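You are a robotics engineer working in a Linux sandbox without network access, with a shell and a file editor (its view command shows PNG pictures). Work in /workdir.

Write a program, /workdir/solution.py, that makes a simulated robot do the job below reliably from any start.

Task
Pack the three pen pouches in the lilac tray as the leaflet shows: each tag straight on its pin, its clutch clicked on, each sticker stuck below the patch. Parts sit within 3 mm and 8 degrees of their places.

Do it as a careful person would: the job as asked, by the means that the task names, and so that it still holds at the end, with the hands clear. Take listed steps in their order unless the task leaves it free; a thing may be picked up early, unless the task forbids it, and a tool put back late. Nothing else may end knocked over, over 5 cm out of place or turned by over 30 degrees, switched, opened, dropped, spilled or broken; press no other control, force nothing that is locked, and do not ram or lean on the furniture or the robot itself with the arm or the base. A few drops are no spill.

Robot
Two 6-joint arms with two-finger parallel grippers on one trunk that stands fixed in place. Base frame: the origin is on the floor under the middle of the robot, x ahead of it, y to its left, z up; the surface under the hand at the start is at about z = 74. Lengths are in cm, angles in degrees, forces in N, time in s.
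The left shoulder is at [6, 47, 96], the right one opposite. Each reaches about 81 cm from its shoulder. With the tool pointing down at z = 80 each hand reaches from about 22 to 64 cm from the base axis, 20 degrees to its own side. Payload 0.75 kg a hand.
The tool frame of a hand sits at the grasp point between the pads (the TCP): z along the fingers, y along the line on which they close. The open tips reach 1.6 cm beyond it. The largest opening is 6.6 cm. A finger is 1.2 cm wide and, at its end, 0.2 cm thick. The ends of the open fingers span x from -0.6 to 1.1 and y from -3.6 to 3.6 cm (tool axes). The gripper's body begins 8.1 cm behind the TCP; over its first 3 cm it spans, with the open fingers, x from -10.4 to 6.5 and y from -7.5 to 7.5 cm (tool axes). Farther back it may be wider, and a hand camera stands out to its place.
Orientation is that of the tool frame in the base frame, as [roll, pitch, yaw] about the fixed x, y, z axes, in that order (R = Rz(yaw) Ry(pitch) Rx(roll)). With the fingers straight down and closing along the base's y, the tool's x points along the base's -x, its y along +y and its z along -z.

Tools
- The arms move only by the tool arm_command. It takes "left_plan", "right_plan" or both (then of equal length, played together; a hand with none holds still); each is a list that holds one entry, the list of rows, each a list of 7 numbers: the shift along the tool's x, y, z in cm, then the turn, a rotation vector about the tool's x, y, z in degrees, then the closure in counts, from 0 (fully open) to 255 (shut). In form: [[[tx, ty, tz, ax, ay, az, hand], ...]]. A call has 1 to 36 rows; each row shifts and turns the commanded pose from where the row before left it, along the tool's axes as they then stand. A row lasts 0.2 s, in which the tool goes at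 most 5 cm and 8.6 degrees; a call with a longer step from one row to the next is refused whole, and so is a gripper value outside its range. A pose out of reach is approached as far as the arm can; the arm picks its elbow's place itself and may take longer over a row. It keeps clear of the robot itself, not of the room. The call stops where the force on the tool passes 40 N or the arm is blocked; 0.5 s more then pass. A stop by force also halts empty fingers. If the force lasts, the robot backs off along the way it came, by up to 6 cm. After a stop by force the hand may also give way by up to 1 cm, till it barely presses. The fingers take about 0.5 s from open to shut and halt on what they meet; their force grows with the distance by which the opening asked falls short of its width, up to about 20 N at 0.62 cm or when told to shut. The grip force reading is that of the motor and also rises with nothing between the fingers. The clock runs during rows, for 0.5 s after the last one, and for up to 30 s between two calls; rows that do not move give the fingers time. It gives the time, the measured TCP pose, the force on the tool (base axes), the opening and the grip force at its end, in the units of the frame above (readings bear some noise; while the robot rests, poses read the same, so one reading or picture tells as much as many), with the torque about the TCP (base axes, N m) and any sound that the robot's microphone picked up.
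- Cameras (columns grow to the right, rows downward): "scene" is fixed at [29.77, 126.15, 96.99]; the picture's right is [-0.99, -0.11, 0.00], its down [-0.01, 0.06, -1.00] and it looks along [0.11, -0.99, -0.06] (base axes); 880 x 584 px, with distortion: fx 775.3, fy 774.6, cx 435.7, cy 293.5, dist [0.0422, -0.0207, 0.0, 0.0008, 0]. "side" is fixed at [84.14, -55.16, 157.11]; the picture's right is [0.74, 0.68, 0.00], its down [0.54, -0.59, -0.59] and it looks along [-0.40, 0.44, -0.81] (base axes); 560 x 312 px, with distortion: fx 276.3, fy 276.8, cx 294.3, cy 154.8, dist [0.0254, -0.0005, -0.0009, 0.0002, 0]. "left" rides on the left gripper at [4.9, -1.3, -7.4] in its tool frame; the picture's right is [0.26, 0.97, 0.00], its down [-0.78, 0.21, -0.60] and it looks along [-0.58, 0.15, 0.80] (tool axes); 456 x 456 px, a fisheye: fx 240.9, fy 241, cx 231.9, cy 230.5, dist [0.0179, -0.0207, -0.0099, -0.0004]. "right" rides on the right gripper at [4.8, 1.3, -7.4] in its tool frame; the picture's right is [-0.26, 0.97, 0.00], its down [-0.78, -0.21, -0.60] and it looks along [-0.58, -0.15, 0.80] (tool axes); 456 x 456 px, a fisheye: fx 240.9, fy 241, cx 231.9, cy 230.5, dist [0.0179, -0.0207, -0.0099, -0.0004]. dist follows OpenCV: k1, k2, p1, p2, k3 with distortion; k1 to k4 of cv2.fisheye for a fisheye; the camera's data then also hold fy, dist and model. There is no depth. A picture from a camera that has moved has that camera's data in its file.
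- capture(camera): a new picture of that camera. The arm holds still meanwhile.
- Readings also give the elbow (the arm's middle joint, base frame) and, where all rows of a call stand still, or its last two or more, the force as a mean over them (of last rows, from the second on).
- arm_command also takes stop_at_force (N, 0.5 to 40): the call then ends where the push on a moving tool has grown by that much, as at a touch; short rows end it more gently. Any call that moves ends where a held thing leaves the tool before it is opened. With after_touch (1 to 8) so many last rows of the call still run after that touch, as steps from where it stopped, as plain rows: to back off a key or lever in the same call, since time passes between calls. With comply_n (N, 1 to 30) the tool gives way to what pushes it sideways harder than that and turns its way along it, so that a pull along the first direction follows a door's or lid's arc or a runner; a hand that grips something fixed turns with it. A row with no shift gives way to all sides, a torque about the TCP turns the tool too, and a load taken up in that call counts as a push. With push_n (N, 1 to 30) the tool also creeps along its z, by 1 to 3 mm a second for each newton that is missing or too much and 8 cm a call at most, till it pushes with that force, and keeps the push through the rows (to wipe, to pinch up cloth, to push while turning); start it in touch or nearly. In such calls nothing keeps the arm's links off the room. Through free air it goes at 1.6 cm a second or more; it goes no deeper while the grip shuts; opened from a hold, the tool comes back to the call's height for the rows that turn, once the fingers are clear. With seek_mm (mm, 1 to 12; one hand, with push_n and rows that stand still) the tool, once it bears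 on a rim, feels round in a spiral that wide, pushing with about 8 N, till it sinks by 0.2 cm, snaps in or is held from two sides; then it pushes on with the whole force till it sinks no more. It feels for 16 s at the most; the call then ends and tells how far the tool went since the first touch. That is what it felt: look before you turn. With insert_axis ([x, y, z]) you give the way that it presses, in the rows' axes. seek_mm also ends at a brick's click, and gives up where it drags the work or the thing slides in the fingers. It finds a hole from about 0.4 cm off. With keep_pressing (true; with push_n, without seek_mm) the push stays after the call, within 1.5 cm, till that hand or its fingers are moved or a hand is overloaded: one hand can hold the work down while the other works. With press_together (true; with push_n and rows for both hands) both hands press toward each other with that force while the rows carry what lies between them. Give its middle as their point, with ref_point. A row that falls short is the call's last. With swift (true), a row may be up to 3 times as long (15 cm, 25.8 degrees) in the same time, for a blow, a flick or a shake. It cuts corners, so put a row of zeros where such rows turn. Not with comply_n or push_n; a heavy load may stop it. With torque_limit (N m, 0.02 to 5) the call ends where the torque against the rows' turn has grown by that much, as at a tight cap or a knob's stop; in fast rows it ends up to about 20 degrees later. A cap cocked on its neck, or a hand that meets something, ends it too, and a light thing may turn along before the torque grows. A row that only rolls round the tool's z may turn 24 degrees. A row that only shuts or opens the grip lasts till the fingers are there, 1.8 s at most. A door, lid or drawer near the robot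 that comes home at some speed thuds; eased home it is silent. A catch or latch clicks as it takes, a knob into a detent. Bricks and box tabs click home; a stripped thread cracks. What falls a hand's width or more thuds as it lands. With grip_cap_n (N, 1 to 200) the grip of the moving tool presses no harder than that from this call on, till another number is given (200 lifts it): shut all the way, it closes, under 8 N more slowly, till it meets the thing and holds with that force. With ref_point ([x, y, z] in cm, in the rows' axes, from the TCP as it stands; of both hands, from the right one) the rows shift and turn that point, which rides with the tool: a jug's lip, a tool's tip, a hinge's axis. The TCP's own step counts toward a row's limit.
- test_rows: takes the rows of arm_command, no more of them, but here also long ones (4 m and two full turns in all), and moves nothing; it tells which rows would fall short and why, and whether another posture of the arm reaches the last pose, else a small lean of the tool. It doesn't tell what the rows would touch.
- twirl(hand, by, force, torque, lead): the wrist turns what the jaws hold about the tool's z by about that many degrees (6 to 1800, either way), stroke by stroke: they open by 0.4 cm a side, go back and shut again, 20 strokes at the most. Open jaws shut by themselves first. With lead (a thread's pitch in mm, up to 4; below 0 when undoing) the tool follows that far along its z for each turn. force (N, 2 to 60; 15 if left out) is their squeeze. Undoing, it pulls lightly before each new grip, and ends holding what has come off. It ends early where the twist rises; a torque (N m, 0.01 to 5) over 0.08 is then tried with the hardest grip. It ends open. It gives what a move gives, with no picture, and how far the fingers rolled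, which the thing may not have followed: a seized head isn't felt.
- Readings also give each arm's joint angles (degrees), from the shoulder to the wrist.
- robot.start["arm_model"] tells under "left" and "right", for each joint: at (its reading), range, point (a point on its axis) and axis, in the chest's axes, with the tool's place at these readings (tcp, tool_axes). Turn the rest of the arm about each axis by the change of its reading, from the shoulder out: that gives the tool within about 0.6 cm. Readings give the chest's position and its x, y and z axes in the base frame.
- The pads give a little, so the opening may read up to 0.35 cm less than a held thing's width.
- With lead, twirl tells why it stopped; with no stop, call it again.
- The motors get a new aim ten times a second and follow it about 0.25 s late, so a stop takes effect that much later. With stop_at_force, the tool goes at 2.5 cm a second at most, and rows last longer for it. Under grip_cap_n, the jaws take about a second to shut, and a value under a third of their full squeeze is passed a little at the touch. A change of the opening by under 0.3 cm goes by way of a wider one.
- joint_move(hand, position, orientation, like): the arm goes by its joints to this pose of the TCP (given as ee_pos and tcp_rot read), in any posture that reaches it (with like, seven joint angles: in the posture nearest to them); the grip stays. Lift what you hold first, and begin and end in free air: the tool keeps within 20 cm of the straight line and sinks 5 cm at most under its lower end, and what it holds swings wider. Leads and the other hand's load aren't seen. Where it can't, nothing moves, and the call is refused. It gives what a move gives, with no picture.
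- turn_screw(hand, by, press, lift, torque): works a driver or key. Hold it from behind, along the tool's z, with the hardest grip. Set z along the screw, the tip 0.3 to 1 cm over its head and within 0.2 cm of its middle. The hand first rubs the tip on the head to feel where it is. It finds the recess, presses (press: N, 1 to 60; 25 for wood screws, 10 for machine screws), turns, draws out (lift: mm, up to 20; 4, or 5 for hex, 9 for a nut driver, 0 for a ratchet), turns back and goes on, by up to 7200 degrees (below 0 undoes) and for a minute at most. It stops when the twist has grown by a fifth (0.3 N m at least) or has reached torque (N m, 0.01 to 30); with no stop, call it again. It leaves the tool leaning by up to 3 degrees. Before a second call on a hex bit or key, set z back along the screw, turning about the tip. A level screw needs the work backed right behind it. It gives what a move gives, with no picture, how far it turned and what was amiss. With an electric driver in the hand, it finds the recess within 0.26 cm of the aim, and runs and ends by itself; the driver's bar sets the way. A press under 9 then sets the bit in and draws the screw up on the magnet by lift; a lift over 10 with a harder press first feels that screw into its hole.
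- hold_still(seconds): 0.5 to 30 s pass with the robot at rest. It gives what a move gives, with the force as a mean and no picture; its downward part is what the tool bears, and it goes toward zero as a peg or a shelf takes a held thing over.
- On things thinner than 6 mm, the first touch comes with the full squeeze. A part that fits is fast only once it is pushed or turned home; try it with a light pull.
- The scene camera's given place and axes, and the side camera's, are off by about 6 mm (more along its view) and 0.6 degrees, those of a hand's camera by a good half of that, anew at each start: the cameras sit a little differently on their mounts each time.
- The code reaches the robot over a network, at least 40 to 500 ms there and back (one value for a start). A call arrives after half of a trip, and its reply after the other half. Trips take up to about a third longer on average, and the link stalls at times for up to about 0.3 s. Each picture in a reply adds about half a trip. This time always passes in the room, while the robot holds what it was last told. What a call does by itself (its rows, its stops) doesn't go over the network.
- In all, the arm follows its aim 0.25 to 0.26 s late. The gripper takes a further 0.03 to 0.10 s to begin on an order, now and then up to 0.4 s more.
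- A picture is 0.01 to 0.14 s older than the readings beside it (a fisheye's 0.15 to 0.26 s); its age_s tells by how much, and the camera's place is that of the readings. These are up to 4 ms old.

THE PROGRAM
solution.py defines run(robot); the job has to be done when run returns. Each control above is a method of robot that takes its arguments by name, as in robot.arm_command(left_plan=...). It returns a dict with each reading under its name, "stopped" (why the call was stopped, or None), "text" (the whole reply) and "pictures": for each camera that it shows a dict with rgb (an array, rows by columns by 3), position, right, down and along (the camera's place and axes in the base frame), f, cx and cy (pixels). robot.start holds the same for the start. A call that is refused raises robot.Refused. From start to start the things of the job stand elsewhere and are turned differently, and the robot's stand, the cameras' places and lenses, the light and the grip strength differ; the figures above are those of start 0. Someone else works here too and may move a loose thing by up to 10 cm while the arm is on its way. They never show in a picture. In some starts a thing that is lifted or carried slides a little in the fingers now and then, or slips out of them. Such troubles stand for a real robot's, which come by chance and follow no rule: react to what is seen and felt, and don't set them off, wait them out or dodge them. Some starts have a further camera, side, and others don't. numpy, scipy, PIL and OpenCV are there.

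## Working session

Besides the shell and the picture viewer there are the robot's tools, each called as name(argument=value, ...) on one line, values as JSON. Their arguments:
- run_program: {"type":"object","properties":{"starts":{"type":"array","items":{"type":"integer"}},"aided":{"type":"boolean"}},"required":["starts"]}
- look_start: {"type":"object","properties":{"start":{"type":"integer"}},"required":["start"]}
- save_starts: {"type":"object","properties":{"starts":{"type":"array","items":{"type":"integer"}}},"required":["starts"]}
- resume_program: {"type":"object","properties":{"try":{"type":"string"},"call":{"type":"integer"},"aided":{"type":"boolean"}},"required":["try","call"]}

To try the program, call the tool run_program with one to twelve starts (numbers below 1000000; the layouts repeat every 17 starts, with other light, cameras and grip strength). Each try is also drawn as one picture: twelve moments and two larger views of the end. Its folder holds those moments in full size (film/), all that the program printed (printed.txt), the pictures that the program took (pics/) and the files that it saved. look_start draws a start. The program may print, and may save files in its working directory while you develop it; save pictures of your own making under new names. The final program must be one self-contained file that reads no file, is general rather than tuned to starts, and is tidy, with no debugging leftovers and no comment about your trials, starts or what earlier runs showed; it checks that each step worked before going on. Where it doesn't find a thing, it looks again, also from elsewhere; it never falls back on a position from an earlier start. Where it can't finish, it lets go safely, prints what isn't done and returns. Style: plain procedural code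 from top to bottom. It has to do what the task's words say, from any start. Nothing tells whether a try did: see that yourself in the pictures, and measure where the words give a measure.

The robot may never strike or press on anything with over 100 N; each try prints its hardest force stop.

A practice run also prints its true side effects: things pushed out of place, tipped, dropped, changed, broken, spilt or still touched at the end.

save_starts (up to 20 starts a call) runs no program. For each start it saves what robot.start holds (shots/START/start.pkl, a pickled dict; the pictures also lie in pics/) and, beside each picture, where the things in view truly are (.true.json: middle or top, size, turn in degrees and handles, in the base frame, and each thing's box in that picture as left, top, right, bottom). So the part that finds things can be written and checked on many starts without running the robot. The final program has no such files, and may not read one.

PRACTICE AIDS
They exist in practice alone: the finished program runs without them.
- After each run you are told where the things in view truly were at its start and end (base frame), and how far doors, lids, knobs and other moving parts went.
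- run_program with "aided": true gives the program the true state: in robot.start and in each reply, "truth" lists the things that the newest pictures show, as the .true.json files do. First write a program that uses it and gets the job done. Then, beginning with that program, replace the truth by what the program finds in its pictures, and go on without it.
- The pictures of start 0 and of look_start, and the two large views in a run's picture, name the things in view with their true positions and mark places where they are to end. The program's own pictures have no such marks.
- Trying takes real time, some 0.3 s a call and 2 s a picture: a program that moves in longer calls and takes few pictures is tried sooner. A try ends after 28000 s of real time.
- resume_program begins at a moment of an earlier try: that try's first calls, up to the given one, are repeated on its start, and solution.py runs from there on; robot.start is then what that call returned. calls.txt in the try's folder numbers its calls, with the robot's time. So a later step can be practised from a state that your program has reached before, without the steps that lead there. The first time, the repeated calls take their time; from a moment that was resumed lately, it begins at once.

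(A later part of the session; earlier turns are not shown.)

View /workdir/v/a076.png

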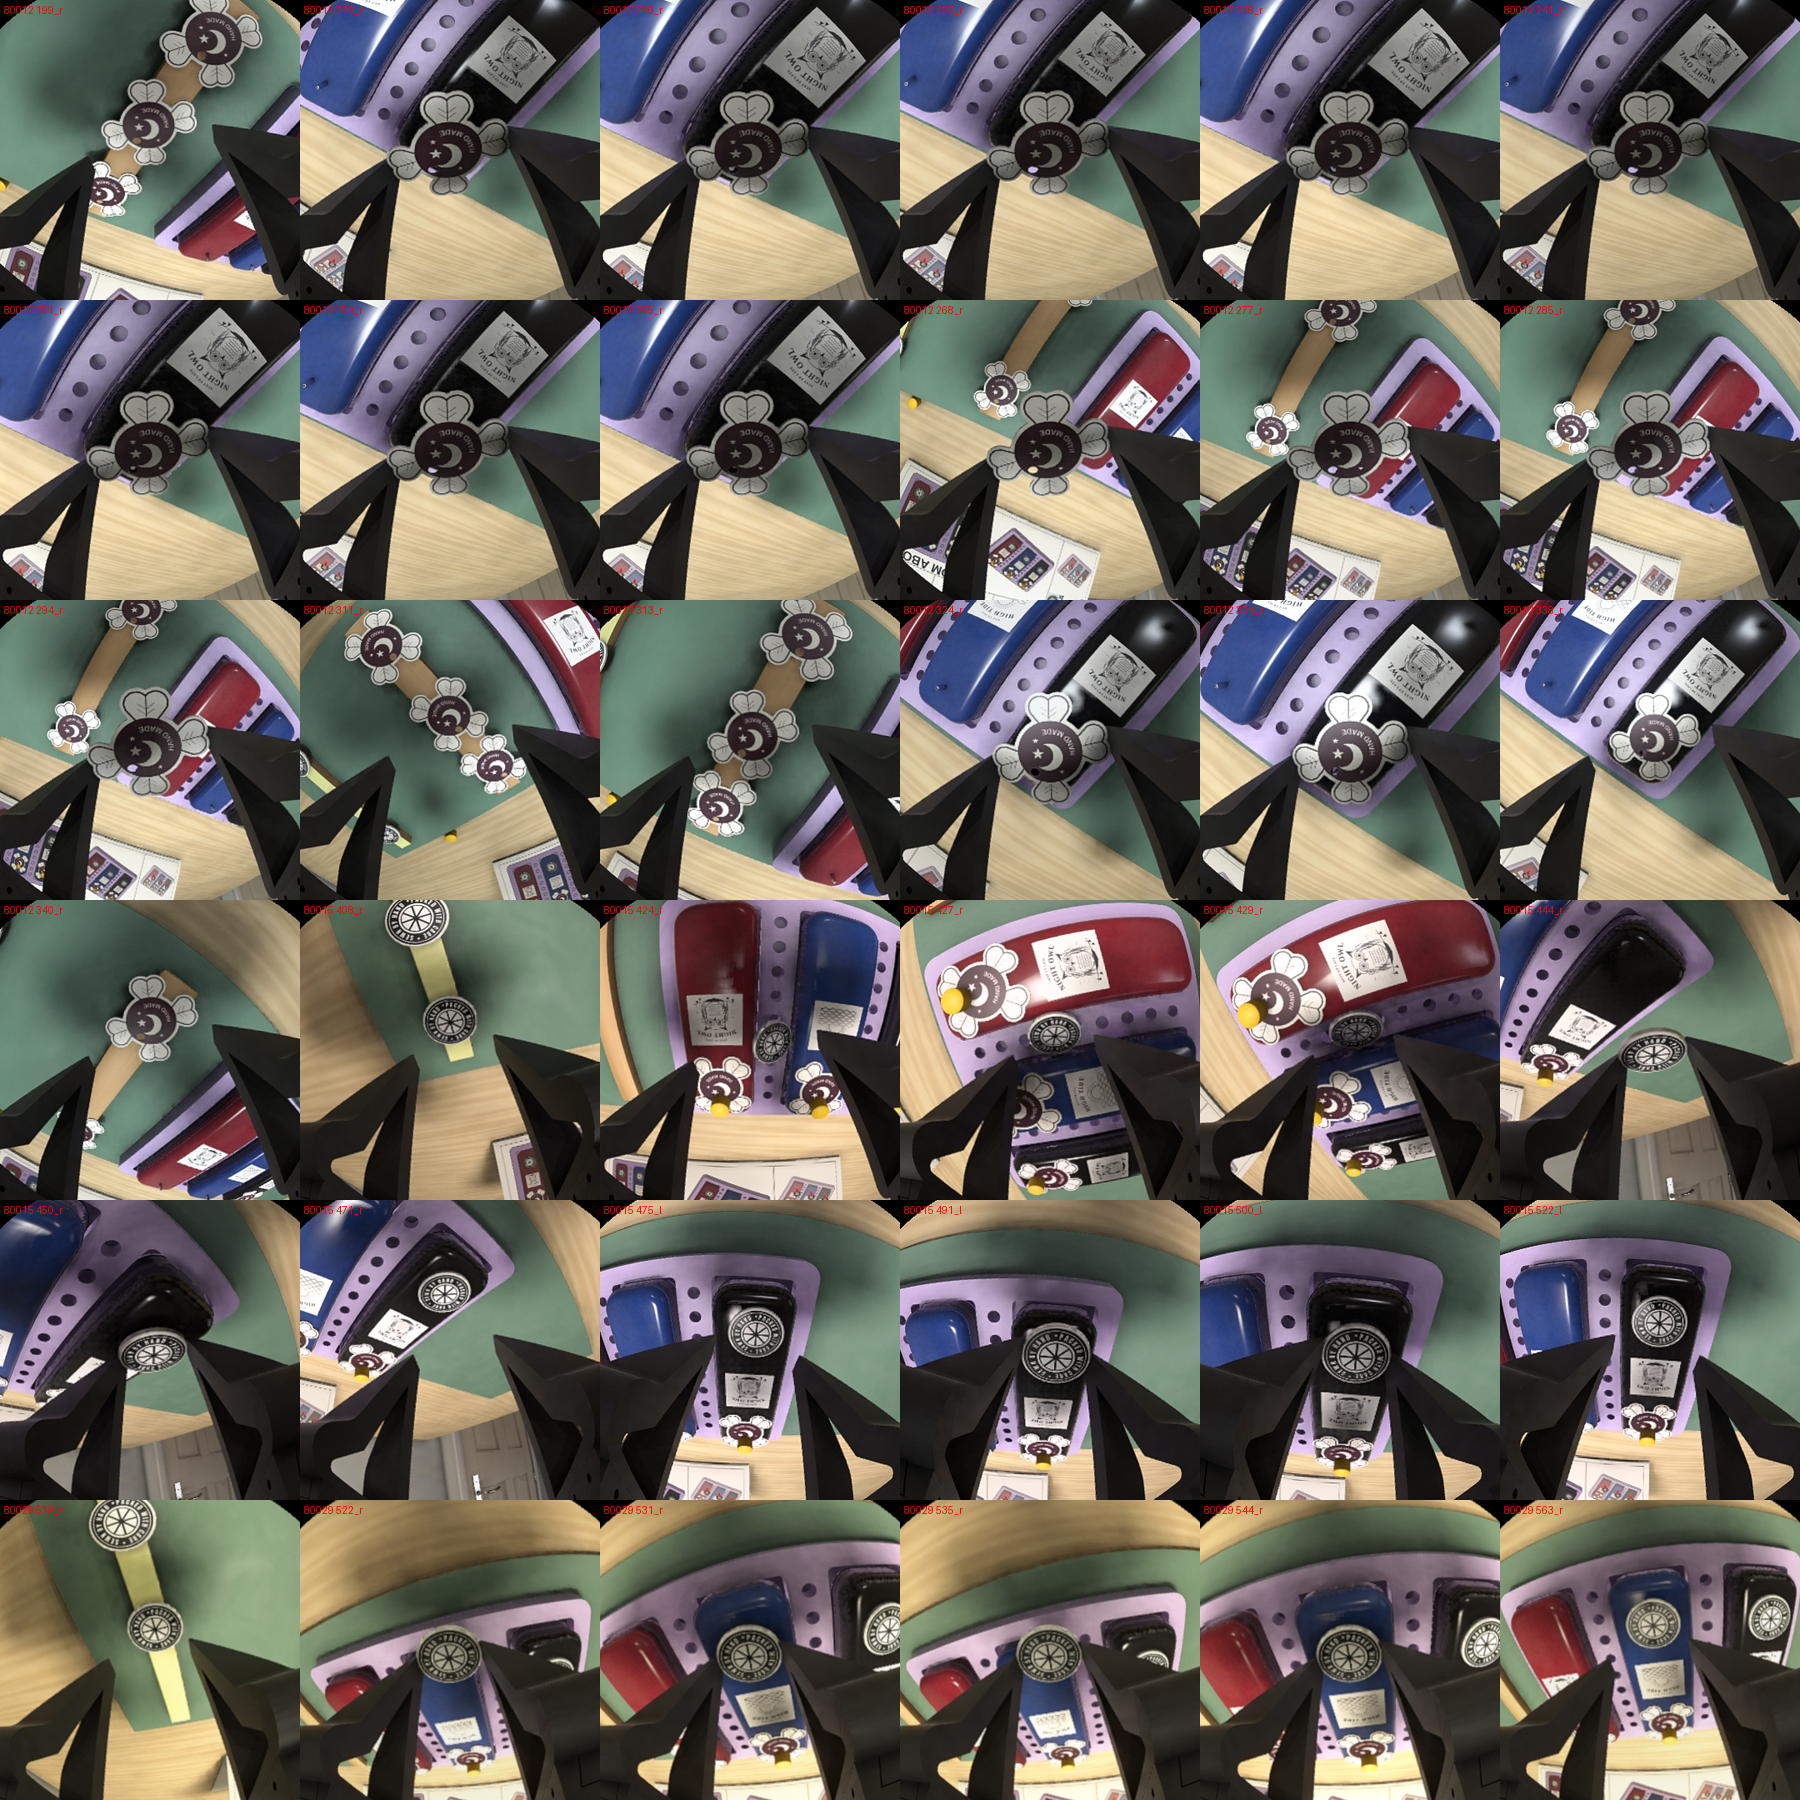

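View /workdir/v/b076.png

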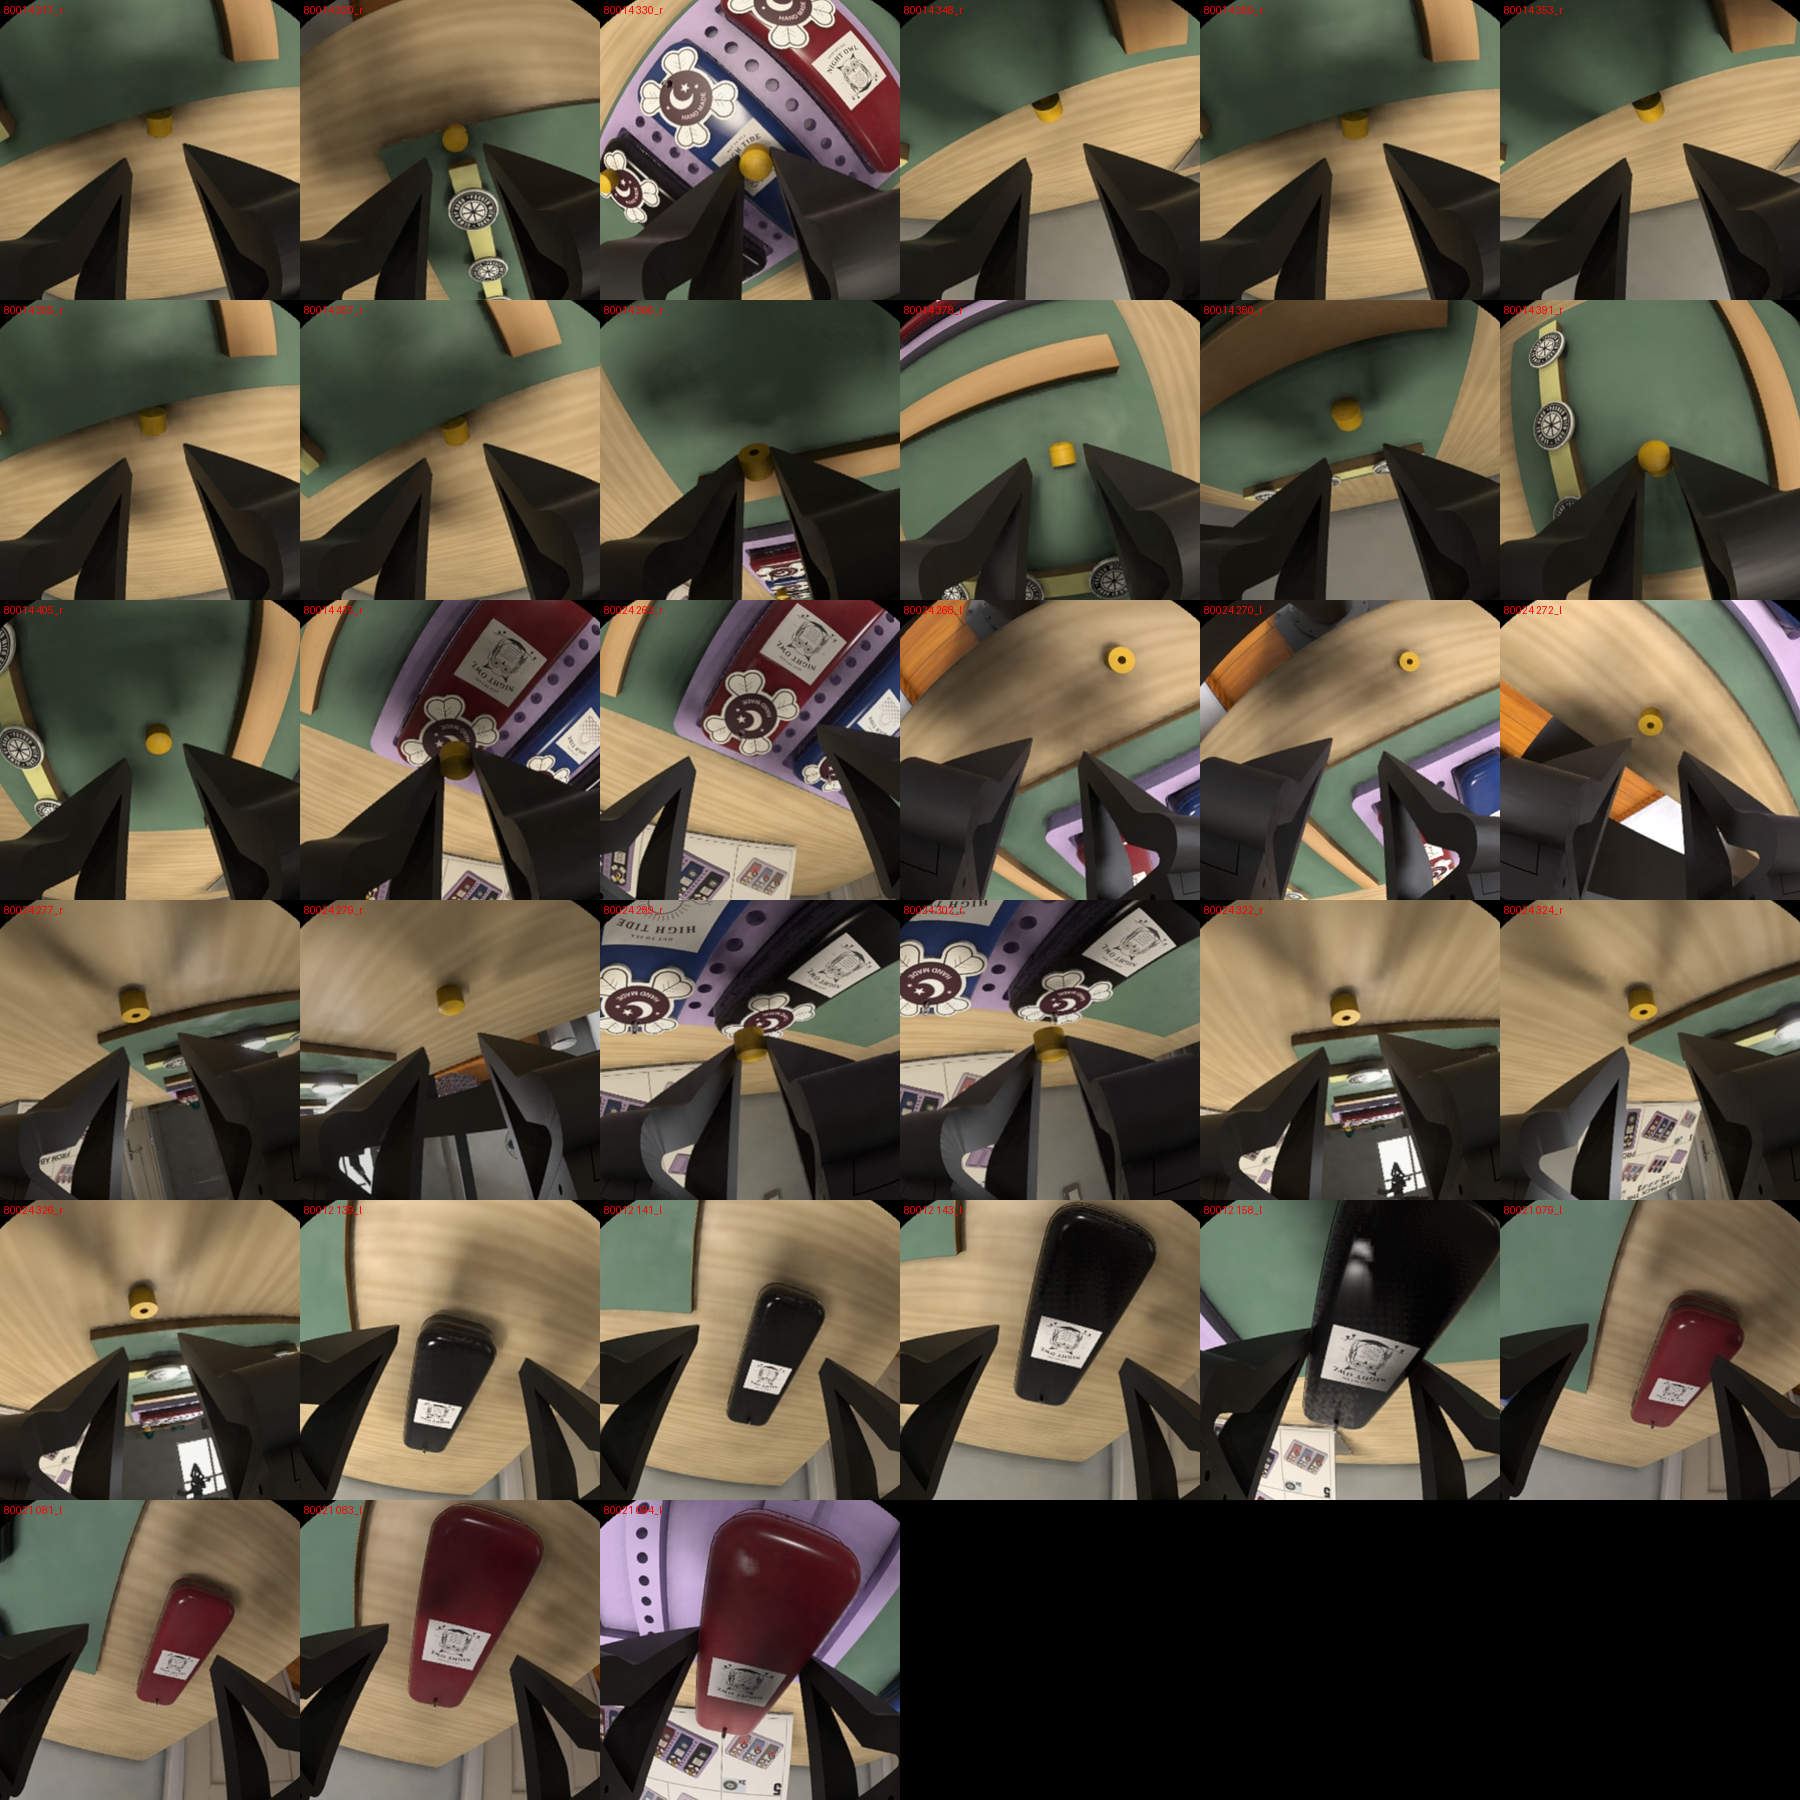

